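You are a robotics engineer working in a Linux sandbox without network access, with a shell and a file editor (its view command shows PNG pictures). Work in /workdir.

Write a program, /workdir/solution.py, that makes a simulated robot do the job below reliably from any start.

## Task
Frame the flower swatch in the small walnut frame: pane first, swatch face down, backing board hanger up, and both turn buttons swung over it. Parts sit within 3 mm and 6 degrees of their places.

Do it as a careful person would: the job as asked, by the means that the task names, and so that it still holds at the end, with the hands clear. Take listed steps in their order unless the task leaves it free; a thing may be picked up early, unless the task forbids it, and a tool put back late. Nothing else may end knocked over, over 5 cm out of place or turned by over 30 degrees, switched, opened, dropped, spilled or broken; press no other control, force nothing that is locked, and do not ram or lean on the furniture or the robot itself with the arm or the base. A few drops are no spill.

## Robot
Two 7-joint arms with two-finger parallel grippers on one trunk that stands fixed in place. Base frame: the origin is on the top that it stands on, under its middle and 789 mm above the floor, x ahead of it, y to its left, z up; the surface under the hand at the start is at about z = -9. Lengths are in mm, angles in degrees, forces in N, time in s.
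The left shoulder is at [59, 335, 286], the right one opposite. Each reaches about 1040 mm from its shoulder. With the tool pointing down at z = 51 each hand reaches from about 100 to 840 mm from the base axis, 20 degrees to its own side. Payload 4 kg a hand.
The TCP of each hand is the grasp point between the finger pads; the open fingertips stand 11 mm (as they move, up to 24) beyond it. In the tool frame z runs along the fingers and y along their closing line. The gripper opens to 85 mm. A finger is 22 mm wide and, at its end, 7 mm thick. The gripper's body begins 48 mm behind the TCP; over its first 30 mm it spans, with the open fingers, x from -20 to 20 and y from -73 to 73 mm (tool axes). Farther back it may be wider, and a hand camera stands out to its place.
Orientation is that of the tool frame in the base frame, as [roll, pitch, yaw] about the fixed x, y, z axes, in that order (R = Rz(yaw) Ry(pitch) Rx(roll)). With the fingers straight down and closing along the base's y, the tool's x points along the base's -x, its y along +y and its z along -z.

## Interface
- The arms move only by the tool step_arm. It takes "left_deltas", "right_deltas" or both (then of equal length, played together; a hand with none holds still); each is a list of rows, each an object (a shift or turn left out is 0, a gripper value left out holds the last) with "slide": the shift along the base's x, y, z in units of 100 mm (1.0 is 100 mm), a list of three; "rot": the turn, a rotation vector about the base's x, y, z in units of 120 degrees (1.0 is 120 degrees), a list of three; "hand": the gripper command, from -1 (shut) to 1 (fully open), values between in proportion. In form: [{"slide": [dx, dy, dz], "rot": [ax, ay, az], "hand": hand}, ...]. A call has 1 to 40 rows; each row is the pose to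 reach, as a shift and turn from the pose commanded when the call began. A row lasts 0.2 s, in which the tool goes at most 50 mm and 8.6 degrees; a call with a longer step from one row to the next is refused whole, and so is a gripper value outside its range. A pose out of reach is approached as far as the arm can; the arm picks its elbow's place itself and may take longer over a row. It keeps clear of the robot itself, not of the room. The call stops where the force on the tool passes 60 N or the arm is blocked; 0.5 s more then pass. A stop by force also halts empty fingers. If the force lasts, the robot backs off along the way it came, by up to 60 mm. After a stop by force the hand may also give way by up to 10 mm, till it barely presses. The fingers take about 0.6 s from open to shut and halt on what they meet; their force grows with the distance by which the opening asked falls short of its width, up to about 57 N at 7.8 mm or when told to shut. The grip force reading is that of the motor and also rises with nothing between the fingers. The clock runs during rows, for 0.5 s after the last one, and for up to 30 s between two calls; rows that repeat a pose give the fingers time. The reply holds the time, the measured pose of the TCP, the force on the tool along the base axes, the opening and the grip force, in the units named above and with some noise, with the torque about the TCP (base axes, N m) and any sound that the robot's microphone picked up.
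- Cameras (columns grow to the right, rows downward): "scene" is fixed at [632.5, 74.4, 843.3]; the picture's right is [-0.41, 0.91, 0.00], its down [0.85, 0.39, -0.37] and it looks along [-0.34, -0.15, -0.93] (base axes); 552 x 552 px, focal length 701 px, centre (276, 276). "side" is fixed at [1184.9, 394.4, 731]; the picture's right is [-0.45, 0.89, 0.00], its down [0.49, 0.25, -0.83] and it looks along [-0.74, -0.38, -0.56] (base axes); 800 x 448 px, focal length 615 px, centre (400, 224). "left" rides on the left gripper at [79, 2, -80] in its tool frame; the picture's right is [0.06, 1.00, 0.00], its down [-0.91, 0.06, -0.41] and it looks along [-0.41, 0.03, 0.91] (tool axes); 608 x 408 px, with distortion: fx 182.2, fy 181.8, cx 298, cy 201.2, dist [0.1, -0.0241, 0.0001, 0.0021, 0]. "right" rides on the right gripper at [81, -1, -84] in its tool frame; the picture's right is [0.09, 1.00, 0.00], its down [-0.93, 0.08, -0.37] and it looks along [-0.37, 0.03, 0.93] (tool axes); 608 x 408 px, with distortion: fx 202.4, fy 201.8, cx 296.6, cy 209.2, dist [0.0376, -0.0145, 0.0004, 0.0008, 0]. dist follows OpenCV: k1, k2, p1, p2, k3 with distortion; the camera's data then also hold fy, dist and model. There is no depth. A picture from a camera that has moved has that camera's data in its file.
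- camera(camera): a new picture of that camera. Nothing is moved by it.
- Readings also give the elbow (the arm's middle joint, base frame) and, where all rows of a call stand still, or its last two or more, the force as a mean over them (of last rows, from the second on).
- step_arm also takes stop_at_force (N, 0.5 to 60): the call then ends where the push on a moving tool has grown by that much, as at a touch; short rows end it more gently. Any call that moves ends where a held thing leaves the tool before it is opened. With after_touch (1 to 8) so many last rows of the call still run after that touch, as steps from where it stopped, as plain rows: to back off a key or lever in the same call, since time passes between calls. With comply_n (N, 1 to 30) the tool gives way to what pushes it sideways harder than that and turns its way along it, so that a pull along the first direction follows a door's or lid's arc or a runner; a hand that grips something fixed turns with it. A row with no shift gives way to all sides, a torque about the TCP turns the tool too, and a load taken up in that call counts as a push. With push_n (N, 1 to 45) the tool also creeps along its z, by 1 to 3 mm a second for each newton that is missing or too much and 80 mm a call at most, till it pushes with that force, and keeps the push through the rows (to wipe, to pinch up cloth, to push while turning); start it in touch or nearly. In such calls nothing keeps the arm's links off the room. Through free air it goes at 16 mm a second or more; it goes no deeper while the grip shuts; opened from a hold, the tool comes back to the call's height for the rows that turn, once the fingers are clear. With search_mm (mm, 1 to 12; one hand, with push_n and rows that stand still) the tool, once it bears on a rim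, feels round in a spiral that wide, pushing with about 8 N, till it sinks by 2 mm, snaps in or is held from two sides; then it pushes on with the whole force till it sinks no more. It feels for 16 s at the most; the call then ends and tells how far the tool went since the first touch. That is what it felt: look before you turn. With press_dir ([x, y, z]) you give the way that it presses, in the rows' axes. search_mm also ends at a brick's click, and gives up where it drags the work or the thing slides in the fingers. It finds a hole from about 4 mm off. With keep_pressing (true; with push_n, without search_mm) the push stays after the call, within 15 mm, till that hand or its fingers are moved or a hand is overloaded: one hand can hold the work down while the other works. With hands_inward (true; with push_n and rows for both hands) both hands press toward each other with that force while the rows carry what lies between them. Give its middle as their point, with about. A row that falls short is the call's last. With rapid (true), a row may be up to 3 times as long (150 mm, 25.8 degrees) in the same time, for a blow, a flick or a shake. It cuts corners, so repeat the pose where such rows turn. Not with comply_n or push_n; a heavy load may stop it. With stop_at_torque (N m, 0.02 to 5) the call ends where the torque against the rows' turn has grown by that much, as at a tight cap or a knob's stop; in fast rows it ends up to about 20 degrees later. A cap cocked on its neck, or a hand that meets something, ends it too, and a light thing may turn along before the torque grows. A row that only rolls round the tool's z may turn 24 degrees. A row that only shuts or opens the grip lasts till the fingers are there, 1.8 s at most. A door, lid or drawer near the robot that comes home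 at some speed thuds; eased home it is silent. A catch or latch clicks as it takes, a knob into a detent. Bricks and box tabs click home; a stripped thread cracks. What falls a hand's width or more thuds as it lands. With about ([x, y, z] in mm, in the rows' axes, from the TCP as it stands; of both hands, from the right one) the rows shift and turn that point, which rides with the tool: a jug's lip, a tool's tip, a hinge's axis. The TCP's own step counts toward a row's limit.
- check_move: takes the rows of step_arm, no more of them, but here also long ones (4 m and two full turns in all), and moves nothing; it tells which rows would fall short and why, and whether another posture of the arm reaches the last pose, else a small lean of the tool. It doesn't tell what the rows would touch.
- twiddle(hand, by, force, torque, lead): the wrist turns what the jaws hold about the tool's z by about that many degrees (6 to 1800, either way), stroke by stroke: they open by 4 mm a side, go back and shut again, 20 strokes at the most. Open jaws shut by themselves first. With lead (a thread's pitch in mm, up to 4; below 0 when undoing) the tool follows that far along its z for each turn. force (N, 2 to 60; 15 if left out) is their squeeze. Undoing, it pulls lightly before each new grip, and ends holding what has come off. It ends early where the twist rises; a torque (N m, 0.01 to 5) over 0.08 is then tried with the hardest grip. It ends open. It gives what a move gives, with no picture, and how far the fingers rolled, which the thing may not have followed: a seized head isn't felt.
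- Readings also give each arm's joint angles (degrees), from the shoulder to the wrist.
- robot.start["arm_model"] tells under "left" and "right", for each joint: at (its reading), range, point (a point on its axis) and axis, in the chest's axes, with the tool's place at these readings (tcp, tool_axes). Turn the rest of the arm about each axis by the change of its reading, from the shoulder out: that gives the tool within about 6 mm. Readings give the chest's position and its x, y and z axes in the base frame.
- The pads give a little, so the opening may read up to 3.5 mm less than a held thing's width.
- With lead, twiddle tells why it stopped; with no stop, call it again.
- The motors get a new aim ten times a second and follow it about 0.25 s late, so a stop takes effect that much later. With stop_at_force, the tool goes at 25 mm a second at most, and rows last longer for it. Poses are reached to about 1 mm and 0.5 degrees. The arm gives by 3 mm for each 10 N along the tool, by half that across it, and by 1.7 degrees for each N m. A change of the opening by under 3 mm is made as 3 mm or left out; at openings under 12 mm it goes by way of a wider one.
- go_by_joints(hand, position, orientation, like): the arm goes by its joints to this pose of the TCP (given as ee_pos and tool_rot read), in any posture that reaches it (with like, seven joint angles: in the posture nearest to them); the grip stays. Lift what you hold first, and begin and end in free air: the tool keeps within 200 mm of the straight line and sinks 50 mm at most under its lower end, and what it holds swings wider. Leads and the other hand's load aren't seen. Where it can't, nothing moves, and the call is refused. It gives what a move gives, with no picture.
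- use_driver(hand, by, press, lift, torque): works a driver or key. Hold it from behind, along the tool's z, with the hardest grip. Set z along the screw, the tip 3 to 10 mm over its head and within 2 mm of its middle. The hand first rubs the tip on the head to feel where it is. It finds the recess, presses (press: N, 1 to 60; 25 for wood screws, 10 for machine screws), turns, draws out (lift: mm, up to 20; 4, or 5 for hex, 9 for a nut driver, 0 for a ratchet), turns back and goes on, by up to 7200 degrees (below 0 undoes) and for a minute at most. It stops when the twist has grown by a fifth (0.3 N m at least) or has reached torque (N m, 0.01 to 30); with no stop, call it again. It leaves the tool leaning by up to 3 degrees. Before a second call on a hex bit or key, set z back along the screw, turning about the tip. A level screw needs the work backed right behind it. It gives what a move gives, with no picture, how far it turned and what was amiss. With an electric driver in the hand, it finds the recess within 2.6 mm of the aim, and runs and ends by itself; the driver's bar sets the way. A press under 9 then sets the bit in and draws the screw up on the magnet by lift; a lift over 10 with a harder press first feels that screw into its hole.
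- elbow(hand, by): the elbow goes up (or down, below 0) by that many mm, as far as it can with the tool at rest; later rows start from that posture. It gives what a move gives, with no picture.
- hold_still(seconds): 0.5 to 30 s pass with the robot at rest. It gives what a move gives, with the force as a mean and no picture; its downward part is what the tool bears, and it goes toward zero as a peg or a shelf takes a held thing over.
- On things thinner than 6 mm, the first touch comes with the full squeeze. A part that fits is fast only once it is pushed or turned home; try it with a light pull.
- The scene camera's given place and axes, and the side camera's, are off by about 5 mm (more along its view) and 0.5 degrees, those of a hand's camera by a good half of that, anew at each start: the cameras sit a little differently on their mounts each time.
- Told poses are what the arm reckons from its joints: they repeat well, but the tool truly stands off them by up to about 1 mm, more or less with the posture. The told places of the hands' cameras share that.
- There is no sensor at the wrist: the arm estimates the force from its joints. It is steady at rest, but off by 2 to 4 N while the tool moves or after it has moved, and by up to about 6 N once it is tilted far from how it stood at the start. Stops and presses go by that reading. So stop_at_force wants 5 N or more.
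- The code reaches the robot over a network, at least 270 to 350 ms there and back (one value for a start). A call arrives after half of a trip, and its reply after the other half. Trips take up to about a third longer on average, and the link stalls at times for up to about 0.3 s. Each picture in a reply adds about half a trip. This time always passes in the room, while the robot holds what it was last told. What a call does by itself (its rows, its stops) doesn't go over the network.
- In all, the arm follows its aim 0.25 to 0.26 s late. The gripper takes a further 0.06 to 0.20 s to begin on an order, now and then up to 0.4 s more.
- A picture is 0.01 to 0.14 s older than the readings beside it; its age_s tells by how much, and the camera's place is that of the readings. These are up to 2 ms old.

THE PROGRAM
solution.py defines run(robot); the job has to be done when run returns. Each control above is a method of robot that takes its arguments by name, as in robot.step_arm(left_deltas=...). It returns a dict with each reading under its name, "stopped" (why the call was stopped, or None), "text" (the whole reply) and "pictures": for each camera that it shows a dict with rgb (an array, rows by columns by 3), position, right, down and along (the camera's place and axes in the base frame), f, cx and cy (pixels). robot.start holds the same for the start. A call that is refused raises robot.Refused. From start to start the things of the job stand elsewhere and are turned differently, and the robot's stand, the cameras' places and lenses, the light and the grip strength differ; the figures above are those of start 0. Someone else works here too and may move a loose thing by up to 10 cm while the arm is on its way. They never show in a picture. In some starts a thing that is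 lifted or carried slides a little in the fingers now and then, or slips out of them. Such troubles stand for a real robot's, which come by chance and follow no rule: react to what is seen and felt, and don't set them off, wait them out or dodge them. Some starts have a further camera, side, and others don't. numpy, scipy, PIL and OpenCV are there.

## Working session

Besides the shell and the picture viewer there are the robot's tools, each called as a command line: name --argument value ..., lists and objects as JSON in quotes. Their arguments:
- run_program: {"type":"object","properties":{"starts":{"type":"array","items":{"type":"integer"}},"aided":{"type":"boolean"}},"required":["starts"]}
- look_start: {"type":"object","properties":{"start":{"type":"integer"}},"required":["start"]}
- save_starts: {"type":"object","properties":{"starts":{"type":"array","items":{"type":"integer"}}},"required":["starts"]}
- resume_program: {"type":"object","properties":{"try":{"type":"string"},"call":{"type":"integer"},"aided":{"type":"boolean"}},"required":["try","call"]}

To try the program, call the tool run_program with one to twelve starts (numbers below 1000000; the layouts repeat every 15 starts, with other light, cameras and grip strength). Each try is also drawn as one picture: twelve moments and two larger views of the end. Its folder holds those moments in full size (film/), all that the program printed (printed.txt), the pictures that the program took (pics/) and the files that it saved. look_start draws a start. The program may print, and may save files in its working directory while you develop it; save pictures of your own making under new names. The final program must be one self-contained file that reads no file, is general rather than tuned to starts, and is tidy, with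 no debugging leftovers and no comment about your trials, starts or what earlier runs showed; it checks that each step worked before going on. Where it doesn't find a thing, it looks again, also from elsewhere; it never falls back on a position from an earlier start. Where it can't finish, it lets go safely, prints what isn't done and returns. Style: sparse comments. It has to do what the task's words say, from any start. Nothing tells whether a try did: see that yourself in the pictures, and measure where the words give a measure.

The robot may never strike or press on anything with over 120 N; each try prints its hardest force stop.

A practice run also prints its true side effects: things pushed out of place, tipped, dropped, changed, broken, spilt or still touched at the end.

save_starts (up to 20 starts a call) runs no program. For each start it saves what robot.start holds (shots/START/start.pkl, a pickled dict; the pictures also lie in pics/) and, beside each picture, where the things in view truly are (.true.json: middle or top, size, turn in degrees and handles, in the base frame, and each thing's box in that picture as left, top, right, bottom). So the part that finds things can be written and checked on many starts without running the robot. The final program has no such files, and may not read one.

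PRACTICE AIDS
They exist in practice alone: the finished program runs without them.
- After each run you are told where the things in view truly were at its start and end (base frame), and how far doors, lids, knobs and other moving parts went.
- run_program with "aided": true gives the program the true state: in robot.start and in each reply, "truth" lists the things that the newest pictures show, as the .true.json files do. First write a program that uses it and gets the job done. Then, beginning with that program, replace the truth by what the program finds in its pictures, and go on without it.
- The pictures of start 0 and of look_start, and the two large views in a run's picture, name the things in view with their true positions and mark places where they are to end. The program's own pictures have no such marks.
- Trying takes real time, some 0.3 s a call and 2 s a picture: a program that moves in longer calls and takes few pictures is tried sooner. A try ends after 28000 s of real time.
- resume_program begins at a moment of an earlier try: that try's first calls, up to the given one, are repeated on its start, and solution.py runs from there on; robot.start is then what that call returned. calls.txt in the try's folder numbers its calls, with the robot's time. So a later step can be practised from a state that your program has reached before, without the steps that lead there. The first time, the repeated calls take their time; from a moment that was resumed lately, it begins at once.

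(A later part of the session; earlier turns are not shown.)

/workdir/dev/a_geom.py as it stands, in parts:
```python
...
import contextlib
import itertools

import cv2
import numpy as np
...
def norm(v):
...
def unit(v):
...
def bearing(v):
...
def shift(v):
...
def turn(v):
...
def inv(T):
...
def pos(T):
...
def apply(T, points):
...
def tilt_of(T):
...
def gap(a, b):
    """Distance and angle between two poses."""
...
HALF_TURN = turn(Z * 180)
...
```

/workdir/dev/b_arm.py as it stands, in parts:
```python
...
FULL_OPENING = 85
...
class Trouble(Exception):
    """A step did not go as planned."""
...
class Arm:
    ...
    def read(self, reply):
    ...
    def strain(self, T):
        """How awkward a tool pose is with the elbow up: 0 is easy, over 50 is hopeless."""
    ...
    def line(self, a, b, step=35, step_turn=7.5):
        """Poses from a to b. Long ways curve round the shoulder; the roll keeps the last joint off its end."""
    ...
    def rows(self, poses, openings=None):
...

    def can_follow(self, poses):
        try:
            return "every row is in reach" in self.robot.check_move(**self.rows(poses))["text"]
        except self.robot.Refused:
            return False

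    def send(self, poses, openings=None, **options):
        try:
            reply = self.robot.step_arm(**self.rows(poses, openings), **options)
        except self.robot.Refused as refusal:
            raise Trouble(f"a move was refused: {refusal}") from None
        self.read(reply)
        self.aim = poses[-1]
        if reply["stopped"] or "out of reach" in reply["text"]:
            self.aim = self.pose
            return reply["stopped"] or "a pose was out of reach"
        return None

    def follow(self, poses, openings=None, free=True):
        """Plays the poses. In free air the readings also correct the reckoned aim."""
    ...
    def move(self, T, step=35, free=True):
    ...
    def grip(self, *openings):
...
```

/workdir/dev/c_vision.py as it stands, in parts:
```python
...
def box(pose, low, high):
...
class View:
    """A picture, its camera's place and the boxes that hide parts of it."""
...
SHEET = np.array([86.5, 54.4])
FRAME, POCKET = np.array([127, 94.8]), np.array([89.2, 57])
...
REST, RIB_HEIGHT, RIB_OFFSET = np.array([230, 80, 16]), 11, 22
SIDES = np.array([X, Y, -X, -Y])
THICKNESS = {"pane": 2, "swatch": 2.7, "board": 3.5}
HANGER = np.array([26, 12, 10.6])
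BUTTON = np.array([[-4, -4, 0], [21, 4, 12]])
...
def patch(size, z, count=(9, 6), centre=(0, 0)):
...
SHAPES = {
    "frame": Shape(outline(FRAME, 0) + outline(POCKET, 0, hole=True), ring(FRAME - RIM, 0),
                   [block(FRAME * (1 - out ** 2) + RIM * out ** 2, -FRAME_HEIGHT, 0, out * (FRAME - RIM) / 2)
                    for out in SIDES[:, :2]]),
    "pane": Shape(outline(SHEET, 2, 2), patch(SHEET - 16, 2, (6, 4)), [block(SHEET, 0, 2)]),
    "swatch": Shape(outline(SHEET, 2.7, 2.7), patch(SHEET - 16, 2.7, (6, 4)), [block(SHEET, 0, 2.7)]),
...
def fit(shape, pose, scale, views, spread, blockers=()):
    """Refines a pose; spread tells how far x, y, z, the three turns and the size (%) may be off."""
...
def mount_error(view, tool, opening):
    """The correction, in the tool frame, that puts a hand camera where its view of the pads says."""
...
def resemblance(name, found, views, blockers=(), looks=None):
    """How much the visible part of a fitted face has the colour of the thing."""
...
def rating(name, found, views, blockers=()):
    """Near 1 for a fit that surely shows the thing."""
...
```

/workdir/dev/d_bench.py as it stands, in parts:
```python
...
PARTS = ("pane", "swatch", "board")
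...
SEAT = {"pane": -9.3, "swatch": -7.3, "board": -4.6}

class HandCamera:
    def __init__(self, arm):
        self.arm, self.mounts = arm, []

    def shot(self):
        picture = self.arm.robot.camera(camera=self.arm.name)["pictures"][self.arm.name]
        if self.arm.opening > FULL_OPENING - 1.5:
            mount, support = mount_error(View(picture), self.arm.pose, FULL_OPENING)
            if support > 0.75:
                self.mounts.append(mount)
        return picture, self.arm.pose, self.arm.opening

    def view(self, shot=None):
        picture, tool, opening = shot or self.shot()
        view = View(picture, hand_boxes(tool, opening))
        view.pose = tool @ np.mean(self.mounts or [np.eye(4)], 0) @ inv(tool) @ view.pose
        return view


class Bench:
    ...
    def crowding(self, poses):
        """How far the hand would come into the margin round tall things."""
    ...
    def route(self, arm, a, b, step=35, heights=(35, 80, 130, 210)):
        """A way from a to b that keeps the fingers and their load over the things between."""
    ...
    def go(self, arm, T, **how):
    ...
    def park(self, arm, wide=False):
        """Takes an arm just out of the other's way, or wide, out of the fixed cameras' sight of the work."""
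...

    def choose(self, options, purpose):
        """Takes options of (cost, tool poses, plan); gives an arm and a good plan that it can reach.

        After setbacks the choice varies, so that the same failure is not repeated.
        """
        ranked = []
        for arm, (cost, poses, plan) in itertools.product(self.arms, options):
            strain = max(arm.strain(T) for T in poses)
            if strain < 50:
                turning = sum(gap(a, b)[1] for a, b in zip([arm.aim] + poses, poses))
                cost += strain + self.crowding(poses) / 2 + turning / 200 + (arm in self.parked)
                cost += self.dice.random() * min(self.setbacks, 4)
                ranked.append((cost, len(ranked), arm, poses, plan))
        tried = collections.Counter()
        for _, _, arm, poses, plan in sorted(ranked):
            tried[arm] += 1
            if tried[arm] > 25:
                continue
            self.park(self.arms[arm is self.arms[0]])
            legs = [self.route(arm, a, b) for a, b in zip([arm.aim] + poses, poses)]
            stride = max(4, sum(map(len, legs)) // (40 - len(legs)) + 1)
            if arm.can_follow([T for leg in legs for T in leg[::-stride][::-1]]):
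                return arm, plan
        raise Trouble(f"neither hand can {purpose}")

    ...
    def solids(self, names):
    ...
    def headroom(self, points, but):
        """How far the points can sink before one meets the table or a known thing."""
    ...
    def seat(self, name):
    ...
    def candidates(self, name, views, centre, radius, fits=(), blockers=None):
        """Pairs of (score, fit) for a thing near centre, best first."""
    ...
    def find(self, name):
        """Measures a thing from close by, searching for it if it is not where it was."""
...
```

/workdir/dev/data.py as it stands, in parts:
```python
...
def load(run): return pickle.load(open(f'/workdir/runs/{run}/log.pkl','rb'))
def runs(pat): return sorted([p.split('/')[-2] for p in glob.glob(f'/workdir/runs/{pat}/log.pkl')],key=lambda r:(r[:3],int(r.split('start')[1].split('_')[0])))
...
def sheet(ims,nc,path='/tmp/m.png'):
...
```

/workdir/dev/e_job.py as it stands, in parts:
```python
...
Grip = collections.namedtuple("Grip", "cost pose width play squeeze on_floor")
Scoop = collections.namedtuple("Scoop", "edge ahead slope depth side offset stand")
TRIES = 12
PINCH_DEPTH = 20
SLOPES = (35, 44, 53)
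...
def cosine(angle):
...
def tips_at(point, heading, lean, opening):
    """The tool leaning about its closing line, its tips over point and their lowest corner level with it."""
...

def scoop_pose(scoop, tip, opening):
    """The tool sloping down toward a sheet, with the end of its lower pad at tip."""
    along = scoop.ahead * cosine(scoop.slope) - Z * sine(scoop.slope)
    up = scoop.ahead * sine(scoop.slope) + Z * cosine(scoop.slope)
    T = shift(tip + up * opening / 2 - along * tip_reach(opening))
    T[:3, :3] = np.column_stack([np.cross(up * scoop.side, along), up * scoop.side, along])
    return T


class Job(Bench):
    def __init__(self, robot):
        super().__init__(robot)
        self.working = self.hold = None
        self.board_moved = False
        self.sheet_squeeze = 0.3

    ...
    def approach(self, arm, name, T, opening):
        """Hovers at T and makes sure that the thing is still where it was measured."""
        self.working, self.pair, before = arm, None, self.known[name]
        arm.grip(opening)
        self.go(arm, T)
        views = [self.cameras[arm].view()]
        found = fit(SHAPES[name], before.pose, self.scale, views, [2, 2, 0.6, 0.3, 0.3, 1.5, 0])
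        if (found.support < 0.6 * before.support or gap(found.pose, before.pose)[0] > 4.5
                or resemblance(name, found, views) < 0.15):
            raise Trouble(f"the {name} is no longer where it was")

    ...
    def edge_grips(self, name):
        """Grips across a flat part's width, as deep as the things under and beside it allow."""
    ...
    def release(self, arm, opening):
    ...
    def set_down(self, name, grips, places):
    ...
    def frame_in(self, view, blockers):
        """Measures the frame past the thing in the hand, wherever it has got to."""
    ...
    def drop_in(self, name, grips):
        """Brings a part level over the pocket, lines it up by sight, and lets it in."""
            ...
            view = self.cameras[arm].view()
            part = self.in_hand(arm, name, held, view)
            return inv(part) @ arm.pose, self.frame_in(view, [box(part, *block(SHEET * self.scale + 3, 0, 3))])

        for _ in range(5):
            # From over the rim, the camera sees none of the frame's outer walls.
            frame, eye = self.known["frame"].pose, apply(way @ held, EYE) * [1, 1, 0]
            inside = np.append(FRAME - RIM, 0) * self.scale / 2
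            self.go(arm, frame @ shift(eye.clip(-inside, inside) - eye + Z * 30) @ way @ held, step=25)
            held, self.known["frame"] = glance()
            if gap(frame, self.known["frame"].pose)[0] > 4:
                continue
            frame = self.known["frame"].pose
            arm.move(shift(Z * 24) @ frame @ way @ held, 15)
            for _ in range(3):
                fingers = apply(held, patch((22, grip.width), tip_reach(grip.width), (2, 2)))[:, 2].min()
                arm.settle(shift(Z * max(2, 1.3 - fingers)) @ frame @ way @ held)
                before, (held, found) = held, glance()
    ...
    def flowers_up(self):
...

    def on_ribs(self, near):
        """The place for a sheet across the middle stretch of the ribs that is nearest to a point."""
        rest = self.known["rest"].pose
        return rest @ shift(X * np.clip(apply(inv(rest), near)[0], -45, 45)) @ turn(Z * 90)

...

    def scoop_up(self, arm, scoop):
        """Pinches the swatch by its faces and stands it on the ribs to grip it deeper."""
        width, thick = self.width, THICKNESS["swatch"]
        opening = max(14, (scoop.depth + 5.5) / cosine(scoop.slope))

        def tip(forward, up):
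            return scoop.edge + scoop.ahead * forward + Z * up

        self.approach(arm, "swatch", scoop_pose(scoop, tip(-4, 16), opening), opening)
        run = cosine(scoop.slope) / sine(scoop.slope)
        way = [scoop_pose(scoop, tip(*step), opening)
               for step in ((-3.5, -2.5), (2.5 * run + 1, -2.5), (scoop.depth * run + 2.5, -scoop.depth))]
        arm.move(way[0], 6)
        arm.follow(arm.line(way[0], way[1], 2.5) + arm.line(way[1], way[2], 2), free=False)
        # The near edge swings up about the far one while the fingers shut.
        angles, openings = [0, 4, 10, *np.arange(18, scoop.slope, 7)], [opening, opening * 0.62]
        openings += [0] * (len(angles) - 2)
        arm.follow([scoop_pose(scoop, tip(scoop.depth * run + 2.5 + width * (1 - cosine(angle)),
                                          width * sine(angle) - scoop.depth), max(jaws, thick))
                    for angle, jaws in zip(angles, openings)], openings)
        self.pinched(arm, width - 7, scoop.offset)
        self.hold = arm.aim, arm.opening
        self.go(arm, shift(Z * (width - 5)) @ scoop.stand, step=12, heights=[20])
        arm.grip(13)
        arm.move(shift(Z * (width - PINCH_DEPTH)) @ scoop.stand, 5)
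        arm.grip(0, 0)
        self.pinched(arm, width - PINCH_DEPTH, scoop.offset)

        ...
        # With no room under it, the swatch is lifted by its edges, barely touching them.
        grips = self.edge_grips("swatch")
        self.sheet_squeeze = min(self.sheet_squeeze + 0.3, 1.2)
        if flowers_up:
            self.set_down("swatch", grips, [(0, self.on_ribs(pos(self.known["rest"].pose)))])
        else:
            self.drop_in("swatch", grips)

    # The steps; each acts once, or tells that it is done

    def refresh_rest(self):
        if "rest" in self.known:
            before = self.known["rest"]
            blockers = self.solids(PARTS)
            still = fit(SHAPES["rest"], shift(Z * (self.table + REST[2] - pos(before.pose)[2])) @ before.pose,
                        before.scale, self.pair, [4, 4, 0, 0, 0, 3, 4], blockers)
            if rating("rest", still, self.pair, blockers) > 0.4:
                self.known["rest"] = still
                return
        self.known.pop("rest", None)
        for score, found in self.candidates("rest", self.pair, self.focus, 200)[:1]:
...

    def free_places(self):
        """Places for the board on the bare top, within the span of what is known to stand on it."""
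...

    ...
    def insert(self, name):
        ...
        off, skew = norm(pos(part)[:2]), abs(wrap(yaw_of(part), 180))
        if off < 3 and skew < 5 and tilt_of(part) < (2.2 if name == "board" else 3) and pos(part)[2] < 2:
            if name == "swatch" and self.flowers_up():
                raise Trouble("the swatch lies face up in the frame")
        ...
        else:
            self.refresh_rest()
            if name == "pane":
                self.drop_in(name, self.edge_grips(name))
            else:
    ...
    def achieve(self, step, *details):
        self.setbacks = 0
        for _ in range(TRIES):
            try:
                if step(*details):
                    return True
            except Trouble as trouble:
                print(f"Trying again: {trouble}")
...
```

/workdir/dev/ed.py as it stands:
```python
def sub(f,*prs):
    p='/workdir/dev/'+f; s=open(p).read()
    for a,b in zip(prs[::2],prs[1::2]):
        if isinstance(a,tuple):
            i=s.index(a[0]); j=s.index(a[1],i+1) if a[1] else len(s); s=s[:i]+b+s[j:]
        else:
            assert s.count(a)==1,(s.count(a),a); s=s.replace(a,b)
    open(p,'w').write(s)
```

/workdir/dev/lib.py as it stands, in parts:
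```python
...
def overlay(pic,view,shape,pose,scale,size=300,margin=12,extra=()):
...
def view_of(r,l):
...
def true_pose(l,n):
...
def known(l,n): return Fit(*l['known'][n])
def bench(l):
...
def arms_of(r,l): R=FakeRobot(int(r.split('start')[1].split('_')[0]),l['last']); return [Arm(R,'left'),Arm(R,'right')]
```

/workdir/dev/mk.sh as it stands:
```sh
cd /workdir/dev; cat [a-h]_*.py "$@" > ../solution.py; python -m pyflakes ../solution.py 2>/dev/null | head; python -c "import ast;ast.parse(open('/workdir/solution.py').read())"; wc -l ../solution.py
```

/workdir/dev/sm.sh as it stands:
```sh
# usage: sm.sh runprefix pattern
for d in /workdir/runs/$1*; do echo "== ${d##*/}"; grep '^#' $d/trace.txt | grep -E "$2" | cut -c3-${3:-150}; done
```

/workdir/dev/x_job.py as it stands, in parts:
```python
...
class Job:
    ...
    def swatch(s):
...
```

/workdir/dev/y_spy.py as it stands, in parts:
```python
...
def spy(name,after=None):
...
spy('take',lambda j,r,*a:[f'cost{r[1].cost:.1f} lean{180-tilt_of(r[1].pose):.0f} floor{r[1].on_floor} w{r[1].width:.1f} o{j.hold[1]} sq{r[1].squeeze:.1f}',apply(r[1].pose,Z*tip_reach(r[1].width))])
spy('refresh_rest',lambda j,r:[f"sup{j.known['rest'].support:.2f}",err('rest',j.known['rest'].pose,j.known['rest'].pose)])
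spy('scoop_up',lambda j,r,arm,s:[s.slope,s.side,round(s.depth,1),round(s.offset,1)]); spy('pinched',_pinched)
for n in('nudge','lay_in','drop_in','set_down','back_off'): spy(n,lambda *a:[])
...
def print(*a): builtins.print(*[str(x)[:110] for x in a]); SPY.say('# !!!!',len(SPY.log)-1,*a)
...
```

View /tmp/m.png

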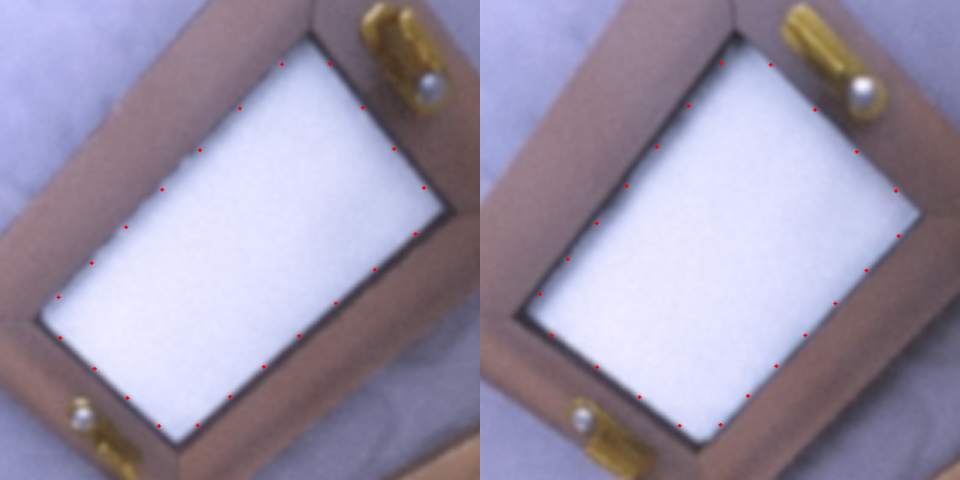

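```bash
cd /workdir/dev && sh sm.sh 011_start14 'take|!!!!|find:(pane|board)|in_hand' 125 | grep -v 'out of reach' | head -22; grep -B3 -m1 'Trying again: a pose was out' ../runs/011_start14/trace.txt | cut -c1-260; sh sm.sh 011_start0 '!!!!|find:swatch' 100 | head -4;  grep -B9 -m1 'Trying again' ../runs/011_start1/trace.txt | cut -c1-130;  sh sm.sh 011_start5 'swatch|pinched' 100 | sed -n 3,12p
```

```text
== 011_start14
12 find:board sup0.97 s0.931 err[0.3 0.  0.3] yaw-0.3 tilt1.2/2
13 take:board cost0.0 lean0 floorFalse w11.1 o11.2 sq8.0 [0.  0.  5.5]
!!!! 13 Trying again: stopped in row 24 (left hand): the held thing left the tool; the commanded pose is now the measured o
18 find:board sup0.99 s0.926 err[-0.2  0.   0.8] yaw-0.3 tilt1.2/0
!!!! 19 Trying again: the board is no longer where it was
23 find:pane sup0.98 s0.927 err[-0.7 -0.1  0.8] yaw-0.1 tilt0.5/0
24 take:pane cost3.2 lean25 floorFalse w50.4 o50.4 sq6.0 [ 4.   0.  -1.9]
28 find:pane sup0.95 s0.926 err[ 0.1 -0.8  0.6] yaw-0.0 tilt0.7/0
29 take:pane cost3.2 lean25 floorFalse w50.5 o50.4 sq6.0 [ 4.   0.  -1.9]
33 find:pane sup0.90 s0.927 err[ 0.2 -1.2  0.2] yaw0.3 tilt1.1/0
34 take:pane cost3.5 lean25 floorFalse w50.4 o50.4 sq6.0 [ 6.   0.  -1.9]
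38 find:pane sup0.97 s0.929 err[ 0.6 -1.3 -0.2] yaw0.2 tilt0.1/0
39 take:pane cost3.5 lean25 floorFalse w50.4 o50.4 sq6.0 [ 6.   0.  -1.9]
43 find:pane sup0.95 s0.927 err[-0.2 -1.4  0.3] yaw0.5 tilt1.0/0
44 take:pane cost2.6 lean25 floorFalse w50.4 o50.4 sq6.0 [ 0.   0.  -1.7]
48 find:pane sup0.97 s0.928 err[-0.1 -0.7  0. ] yaw0.4 tilt0.7/0
49 take:pane cost3.5 lean25 floorFalse w50.5 o50.4 sq6.0 [ 6.   0.  -1.9]
53 find:pane sup0.95 s0.929 err[ 0.5 -0.9 -0.1] yaw0.5 tilt0.2/0
54 take:pane cost3.5 lean25 floorFalse w50.5 o50.4 sq6.0 [ 6.   0.  -1.9]
58 find:pane sup0.91 s0.921 err[-0.  -1.7  0.2] yaw0.3 tilt0.7/0
59 take:pane cost3.8 lean25 floorFalse w50.5 o50.4 sq6.0 [ 8.   0.  -1.9]
# 24 take:pane cost3.2 lean25 floorFalse w50.4 o50.4 sq6.0 [ 4.   0.  -1.9]
   drop_in:pane r 40 t 192.3 [152.1, -271.0, 90.1] F [-2.1, 0.0, 0.1] o 50.4 50.1 [ -45   60  -87  145   46   57 -100] right hand out of reach, approached as far as the arm can: row 39 (row 39: joint 4 at its end (1 is at the shoulder); short by 13.0 mm and 0.
      ~ pane [149.0, -270.0, 74.0] 162.0 1 [73.0, 76.0]
# !!!! 24 Trying again: a pose was out of reach
== 011_start0
27 find:swatch sup0.97 s0.978 err[-0.4  0.9  0.8] yaw-0.2 tilt0.3/0
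!!!! 28 Trying again: the swatch is no longer where it was
32 find:swatch sup0.99 s0.981 err[-0.7 -0.1  0.4] yaw-0.2 tilt0.3/0
# 20 approach:swatch left
   scoop_up l 7 t 126.8 [481.7, -106.1, 27.4] F [-0.5, 2.2, 1.0] o 14.4 0.7 [ 13  71 -18  67 -41  64  38]
   scoop_up l 13 t 130.3 [474.7, -117.5, 26.4] F [0.7, 6.3, 5.0] o 14.0 0.0 [ 14  71 -18  68 -42  63  38]
      ~ swatch [454.0, -148.0, 12.0] 146.0 0 [10.0, 13.0]
   scoop_up l 7 t 132.5 [470.5, -122.5, 47.4] F [-0.7, 3.0, -1.5] o 2.9 91.9 [ 15  68 -19  69 -42  63  37]
      ~ swatch [450.0, -153.0, 23.0] 146.0 31 [7.0, 39.0]
# 20 pinched 2.9 [ 0.1  1.2 -6.7]
   scoop_up l 15 t 135.7 [478.2, -111.8, 85.3] F [0.8, 1.0, 0.1] o 0.0 73.6 [ 50  52  10  68 -13  61  -3] stopped in row 12 (left 
      ~ swatch [475.0, -116.0, 12.0] 146.0 0 [10.0, 13.0]
# !!!! 20 Trying again: stopped in row 12 (left hand): the held thing left the tool; the commanded pose is now the measured one
22 survey ['pane', 'board', 'swatch', 'frame', 'rest']
26 find:swatch sup0.99 s1.007 err[-0.  -0.2  0.5] yaw-0.2 tilt0.4/0
27 approach:swatch right
27 pinched 3.2 [ 4.2  4.3 -2.7]
27 pinched 2.9 [  3.    2.4 -19.4]
28 pinched 2.9 [  3.6   2.5 -19.1]
30 find:swatch sup0.88 s1.006 err[ 0.3  1.2 -0. ] yaw0.1 tilt1.9/180 REL [-0.6  0.6  1. ] 0.0 1.9
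!!!! 44 The swatch is framed.
```

```bash
cd /workdir/dev && cat > q.py <<'E'
exec(open('/workdir/dev/lib.py').read())
ims=[]
for r in runs('011*'):
    L=load(r); o=[]; seen=collections.Counter()
    for i,l in enumerate(L):
        if 'approach:' in l['tag']:
            n=l['tag'].split(':')[-1]; seen[n]+=1
            if seen[n]>2: continue
            k=known(l,n); V=[view_of(r,l)]; f=fit(SHAPES[n],k.pose,l['scale'],V,[2, 2, 0.6, 0.3, 0.3, 1.5, 0])
            s,g,c=f.support/k.support,gap(f.pose,k.pose)[0],resemblance(n,f,V)
            if s<.8 or g>3 or c<.35: o.append(f'{i}{n[:2]} {s:.2f} {g:.1f} {c:.2f}')
            if s<.6 or g>4.5 or c<.15: ims.append(overlay(l['pic'],V[0],SHAPES[n],k.pose,k.scale,400,30)); o.append(str(pos(true_pose(l,n))-pos(k.pose)))
    print(r,o)
sheet(ims,3)
E
python q.py
```

```text
011_start0 ['33sw 0.93 3.5 0.85']
011_start1 []
011_start2 ['25sw 0.94 3.5 0.84']
011_start4 []
011_start5 []
011_start6 []
011_start7 ['31sw 0.91 3.5 0.91']
011_start9 []
011_start12 ['73sw 0.93 3.7 0.87']
011_start13 []
011_start14 ['19bo 0.04 0.7 0.06', '[-90.91 -19.89  -0.81]']
011_start76 []
```

View /tmp/m.png

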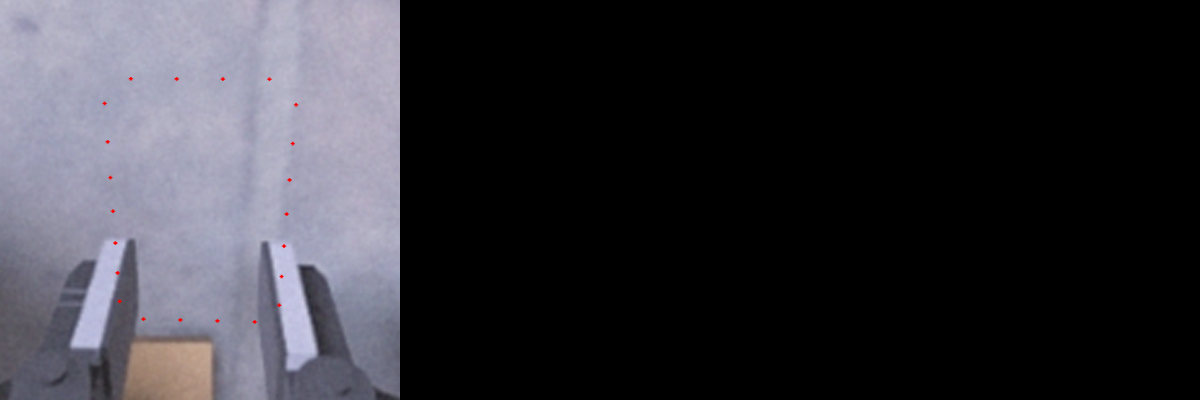

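```bash
cd /workdir/dev && sh sm.sh 011 'pinched|scoop_up' 60 | tr '\n' ' ' | sed -E 's/pinched//g; s/ +/ /g; s/==/\n/g'; echo; python - <<'E'
from ed import sub
sub('a_geom.py','import itertools\n','import itertools\nimport re\n')
sub('c_vision.py','HANGER = np.array([26, 12, 10.6])','HANGER = np.array([28, 12, 10.6])')
sub('b_arm.py',('    def can_follow','    def send'),'''    def reach(self, poses):
        """How many of the poses the arm can play before one falls short."""
        try:
            text = self.robot.check_move(**self.rows(poses))["text"]
        except self.robot.Refused:
            return 0
        if "every row is in reach" in text:
            return len(poses)
        first = re.search(r"row (\\d+)", text)
        return int(first[1]) - 1 if first else 0

''')
sub('d_bench.py',('class HandCamera','    def view(self'),'''class HandCamera:
    def __init__(self, arm):
        self.arm, self.mounts = arm, []
        self.calibrate(arm.robot.start["pictures"][arm.name])

    def calibrate(self, picture):
        if self.arm.opening > FULL_OPENING - 1.5:
            mount, support = mount_error(View(picture), self.arm.pose, FULL_OPENING)
            if support > 0.75:
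                self.mounts.append(mount)

    def shot(self):
        picture = self.arm.robot.camera(camera=self.arm.name)["pictures"][self.arm.name]
        self.calibrate(picture)
        return picture, self.arm.pose, self.arm.opening

''',
'''    def choose(self''','''    def reach(self, arm, poses):
        """How many of the poses the arm can go to in turn."""
        legs = [self.route(arm, a, b) for a, b in zip([arm.aim] + poses, poses)]
        stride = max(4, sum(map(len, legs)) // (40 - len(legs)) + 1)
        legs = [leg[::-stride][::-1] for leg in legs]
        return np.searchsorted(np.cumsum([len(leg) for leg in legs]), arm.reach(sum(legs, [])), "right")

    def choose(self''',
('        tried = collections.Counter()','        raise Trouble(f"neither'),'''        dead_ends = {arm: [] for arm in self.arms}
        for _, _, arm, poses, plan in sorted(ranked):
            if len(dead_ends[arm]) > 25 or any(np.allclose(poses[:len(end)], end) for end in dead_ends[arm]):
                continue
            self.park(self.arms[arm is self.arms[0]])
            count = self.reach(arm, poses)
            if count == len(poses):
                return arm, plan
            dead_ends[arm].append(poses[:count + 1])
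''')
sub('e_job.py',
'"edge ahead slope depth side offset stand")','"edge ahead slope depth side offset stand lean way")',
'gap(found.pose, before.pose)[0] > 4.5','gap(found.pose, before.pose)[0] > 7',
'''            self.go(arm, frame @ shift(eye.clip(-inside, inside) - eye + Z * 30) @ way @ held, step=25)
''','''            hover = frame @ shift(eye.clip(-inside, inside) - eye + Z * 30) @ way @ held
            self.go(arm, hover if self.reach(arm, [hover]) else frame @ shift(Z * 30) @ way @ held, step=25)
''',
'''def scoop_pose(''','''def face_grip(free_length, lean=0, offset=0):
    """The tool holding an upright sheet by its faces, seen from the middle of the sheet's lower edge."""
    return tips_at([-offset, 0, free_length], 0, lean, 3)


def scoop_pose(''',
('    def on_ribs','    def scoop_up'),'''    def rib_places(self):
        """Places for a sheet across the ribs."""
        return [self.known["rest"].pose @ shift(X * x) @ turn(Z * 90) for x in (-70, -35, 0, 35, 70)]

    def scoops(self):
        """Ways to slide one finger under a long edge of the swatch."""
        sheet = self.known["swatch"].pose
        for sign in (-1, 1):
            ahead = unit(sheet[:3, 1] * [sign, sign, 0])
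            edges = [apply(sheet, [x, -sign * self.width / 2, 0]) for x in np.arange(-21, 22, 1.5)]
            under = patch((22, 26), 0, (3, 8)) @ turn(Z * bearing(ahead))[:3, :3].T
            rooms = [self.headroom(edge + under, "swatch") for edge in edges]
            best = np.argmax(np.minimum(rooms, 10) - np.abs(np.linspace(-1, 1, len(rooms))))
            if rooms[best] < 8 or abs(sheet[2, 0]) > 0.25:
                continue
            for slope, side in itertools.product(SLOPES, (-1, 1)):
                depth = min(7.5, rooms[best] + 0.5 - 7 * cosine(slope))
                offset = (pos(sheet) - edges[best]) @ np.cross(Z, ahead) * side
                yield Scoop(edges[best], ahead, slope, depth, side, offset, None, 0, None)

    def scoop_options(self):
        """Each scoop with each place to stand the swatch on and each way to bring it to the pocket."""
        options = []
        for scoop, stand in itertools.product(self.scoops(), self.rib_places()):
            T = scoop_pose(scoop, scoop.edge + scoop.ahead * 12, 14)
            stand = stand if stand[:3, 0] @ T[:3, 0] > 0 else stand @ HALF_TURN
            cost = ((scoop.slope - SLOPES[0]) / 3 + abs(scoop.offset) / 8 + norm(pos(stand) - scoop.edge) / 100
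                    + (gap(stand, self.known["rest"].pose)[0] / 70) ** 2)
            for lean, way in itertools.product((0, -15, 15, -28, 28), (np.eye(4), HALF_TURN)):
                held = face_grip(self.width - PINCH_DEPTH, lean)
                pocket = self.seat("swatch") @ way
                poses = [T, stand @ face_grip(self.width, 0, scoop.offset), stand @ held]
                poses += [pocket @ turn(X * tilt * scoop.side) @ held for tilt in (0, 14 if self.flowers else -14)]
                options.append((cost + abs(lean) / 8, poses, scoop._replace(stand=stand, lean=lean, way=way)))
        return options

''',
('        self.pinched(arm, width - 7','    # The steps;'),'''        self.pinched(arm, face_grip(width - 7, 0, scoop.offset))
        self.hold = arm.aim, arm.opening
        self.go(arm, scoop.stand @ face_grip(width - 4.5, 0, scoop.offset), step=12, heights=[20])
        arm.grip(13)
        arm.move(scoop.stand @ face_grip(width - PINCH_DEPTH, scoop.lean), 5)
        arm.grip(0, 0)

    def pinched(self, arm, held):
        if not 1.2 < arm.opening < 5:
            raise Trouble("the swatch is not between the fingers")
        self.load = apply(inv(held), patch((SHEET[0], 0), 0, (2, 1)))

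    def lay_in(self, arm, scoop):
        """Stands the swatch against one long wall of the pocket and lets it down on its face along a finger."""
        wall, width = POCKET[1] * self.scale / 2, self.width
        held, front = face_grip(width - PINCH_DEPTH, scoop.lean), scoop.side if self.flowers else -scoop.side

        def base(across, height, tilt=0):
            return self.known["frame"].pose @ scoop.way @ shift([0, front * across, height]) @ turn(X * front * tilt)

        def pad_at(across, height=1.5, tilt=0):
            return base(across, height, tilt) @ tips_at(Y * front * 25, 0, scoop.lean, 50)

        # Askew, the lower edge has room to spare on its way into the pocket.
        askew = turn(Z * 20) @ held
        for _ in range(3):
            self.pinched(arm, held)
            self.go(arm, base(0, 20) @ askew, step=25)
            sheet = box(arm.pose @ inv(held), [-width, -3, -3], [width, 3, width + 10])
            before, self.known["frame"] = self.known["frame"], self.frame_in(self.cameras[arm].view(), [sheet])
            if gap(before.pose, self.known["frame"].pose)[0] < 4:
                break
        arm.move(base(0, -3.5) @ askew, 6)
        arm.move(base(wall - 1.5, -4.5, 14) @ held, 4, free=False)
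        arm.grip(14)
        self.hold = None
        self.known["swatch"] = self.known["swatch"]._replace(pose=self.seat("swatch"))
        arm.move(base(wall - 1.5, -4.5, 14) @ shift(-Z * 12) @ held, 5)
        arm.grip(26, 38, 50)
        stops = [arm.aim, pad_at(-0.5 * wall, 3, 5), pad_at(-wall - 3), pad_at(1.3 - wall), pad_at(-wall - 3)]
        arm.follow([T for a, b in zip(stops, stops[1:]) for T in arm.line(a, b, 3) + [b]])
        self.release(arm, 50)

    def fetch_swatch(self):
        self.flowers = self.flowers_up()
        if self.flowers and "rest" not in self.known:
            self.find("rest")
        options = self.scoop_options() if "rest" in self.known else []
        if options:
            arm, scoop = self.choose(options, "get under the swatch")
            self.scoop_up(arm, scoop)
            self.lay_in(arm, scoop)
            return
        # With no room under it, the swatch is lifted by its edges, barely touching them.
        grips = self.edge_grips("swatch")
        self.sheet_squeeze = min(self.sheet_squeeze + 0.3, 1.2)
        if self.flowers:
            self.set_down("swatch", grips, [(0, place) for place in self.rib_places()[1:-1]])
        else:
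            self.drop_in("swatch", grips)

''',
'''        self.board_moved = False
''','''        self.board_moved = self.flowers = False
''',
'''        if off < 3 and skew < 5 and tilt_of(part) < (2.2 if name == "board" else 3) and pos(part)[2] < 2:
''','''        highest_edge = apply(part, SIDES * np.append(SHEET, 0) / 2)[:, 2].max()
        if off < 3 and skew < 5 and highest_edge < 1 - 0.63 * SEAT[name]:
''',
'''        for _ in range(TRIES):
            try:
                if step(*details):
                    return True
''','''        for attempt in range(TRIES):
            try:
                if step(*details):
                    return True
                self.setbacks += attempt > 1
''')
sub('y_spy.py',"round(s.offset,1)]","round(s.offset,1),s.lean,arm.name]")
E
sh mk.sh y_spy.py; grep -m1 'fall short' ../runs/011_start9/trace.txt | cut -c1-120; cat > q.py <<'E'
exec(open('/workdir/dev/lib.py').read())
import time
for r in ('011_start4','011_start9','011_start12','011_start13','011_start14'):
    L=load(r); l=([l for l in L if l['tag']=='/find:swatch'][2:] or [L[22]])[0]; b=bench(l); A=arms_of(r,l); b.flowers=True
    if r[-2:]=='14':
        for n in('swatch','rest'): b.known[n]=b.known[n]._replace(pose=true_pose(l,n))
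    t=time.time(); O=b.scoop_options()
    R=sorted([(round(c+max(a.strain(T) for T in p)+b.crowding(p)/2,1),a.name,round(bearing(s.ahead)),s.slope,s.side,s.lean,int(pos(s.stand)[0]),int(b.crowding(p))) for a in A for c,p,s in O])
    print(r,len(O),round(time.time()-t,1),*[[float(x) if not isinstance(x,str) else x for x in k] for k in R[:2]])
E
python q.py
```

```text
 011_start0 33 3.2 [ 2.1 1.6 -6.4] 33 2.9 [ 1.7 0.1 -19.7] 33 scoop_up 35 1 6.2 0.0 34 2.9 [ 1.7 1. -19.6] 
 011_start1 20 2.9 [ 0.1 1.2 -6.7] 25 2.9 [-0.3 2. -6.4] 25 2.9 [ -0.3 -0.3 -19.1] 25 scoop_up 35 1 6.1 0.0 26 2.9 [ -0.8 -0.3 -20.2] 
 011_start12 73 3.1 [ 0.1 2.8 -7.1] 73 2.9 [ -1.2 0.3 -22. ] 73 scoop_up 35 1 7.5 -0.0 74 2.9 [ -0.7 -0.2 -21.6] 
 011_start13 
 011_start14 
 011_start2 25 3.1 [ 0.7 2.3 -8.4] 25 2.8 [ 0.3 0.4 -22.5] 25 scoop_up 35 1 6.3 -0.0 26 2.8 [ 0.8 0.5 -22.2] 
 011_start4 
 011_start5 27 3.2 [ 4.2 4.3 -2.7] 27 2.9 [ 3. 2.4 -19.4] 27 scoop_up 35 1 4.2 4.5 28 2.9 [ 3.6 2.5 -19.1] 
 011_start6 20 3.1 [ 0.8 -1.9 -7. ] 20 3.1 [ 0.9 -0.3 -21.9] 20 scoop_up 35 -1 7.5 -0.0 22 3.1 [ 0.3 -0.5 -21.5] 
 011_start7 31 3.1 [ 1.3 2. -4.4] 31 2.7 [ 1.6 0.7 -17.9] 31 scoop_up 35 1 3.1 -0.0 32 2.7 [ 2. 0.8 -18.6] 
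 011_start76 20 3.2 [ 1.2 1.3 -4.4] 20 2.9 [ -0.1 0.3 -19.3] 20 scoop_up 35 1 5.4 -0.0 21 2.9 [ 0.6 -0.2 -19.5] 
 011_start9 
1417 ../solution.py
   check_move l 19 left hand would fall short: row 3, 4, 5, 6, 7, 8, 9, 10, 11, 12, 13 (row 3: the arm would meet the ot
011_start4 600 1.4 [1.8, 'right', 178.0, 35.0, -1.0, 0.0, 321.0, 0.0] [1.8, 'right', 178.0, 35.0, 1.0, 0.0, 321.0, 0.0]
011_start9 600 1.7 [2.4, 'right', -170.0, 35.0, -1.0, -15.0, 361.0, 0.0] [2.4, 'right', -170.0, 35.0, 1.0, -15.0, 361.0, 0.0]
011_start12 600 0.6 [1.2, 'right', -172.0, 35.0, -1.0, 0.0, 350.0, 0.0] [1.2, 'right', -172.0, 35.0, 1.0, 0.0, 350.0, 0.0]
011_start13 600 1.4 [2.4, 'right', 174.0, 35.0, -1.0, 0.0, 336.0, 0.0] [2.7, 'right', 174.0, 35.0, 1.0, 0.0, 336.0, 0.0]
011_start14 600 1.2 [5.4, 'right', -178.0, 35.0, 1.0, -28.0, 300.0, 0.0] [6.5, 'right', -178.0, 35.0, 1.0, -28.0, 335.0, 0.0]
```

```bash
cd /workdir/dev && python - <<'E'
from ed import sub
sub('e_job.py',('    def refresh_rest','    def free_places'),'''    def refresh_rest(self, sheet):
        """Measures the rest in the views of a sheet; a sheet that lies level on it tells its height."""
        height, blockers = self.table + REST[2], self.solids(PARTS)
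        if abs(pos(sheet)[2] - height) < 3.5 and tilt_of(sheet) < 3:
            height = pos(sheet)[2]

        def guesses():
            if "rest" in self.known:
                yield self.known.pop("rest")
            yield from (found for _, found in self.candidates("rest", self.pair, self.focus, 200)[:2])

        for pose, scale, *_ in guesses():
            found = fit(SHAPES["rest"], shift(Z * (height - pos(pose)[2])) @ pose, scale, self.pair,
                        [4, 4, 0, 0, 0, 3, 4], blockers)
            if rating("rest", found, self.pair, blockers) > 0.4:
                self.known["rest"] = found
                return

''','            self.refresh_rest()\n','            self.refresh_rest(self.known[name].pose)\n','rooms[best] + 0.5 - 7','rooms[best] + 0.8 - 7')
sub('y_spy.py',"spy('refresh_rest',lambda j,r:","spy('refresh_rest',lambda j,r,s:")
E
sh mk.sh y_spy.py
```

```text
1421 ../solution.py
```

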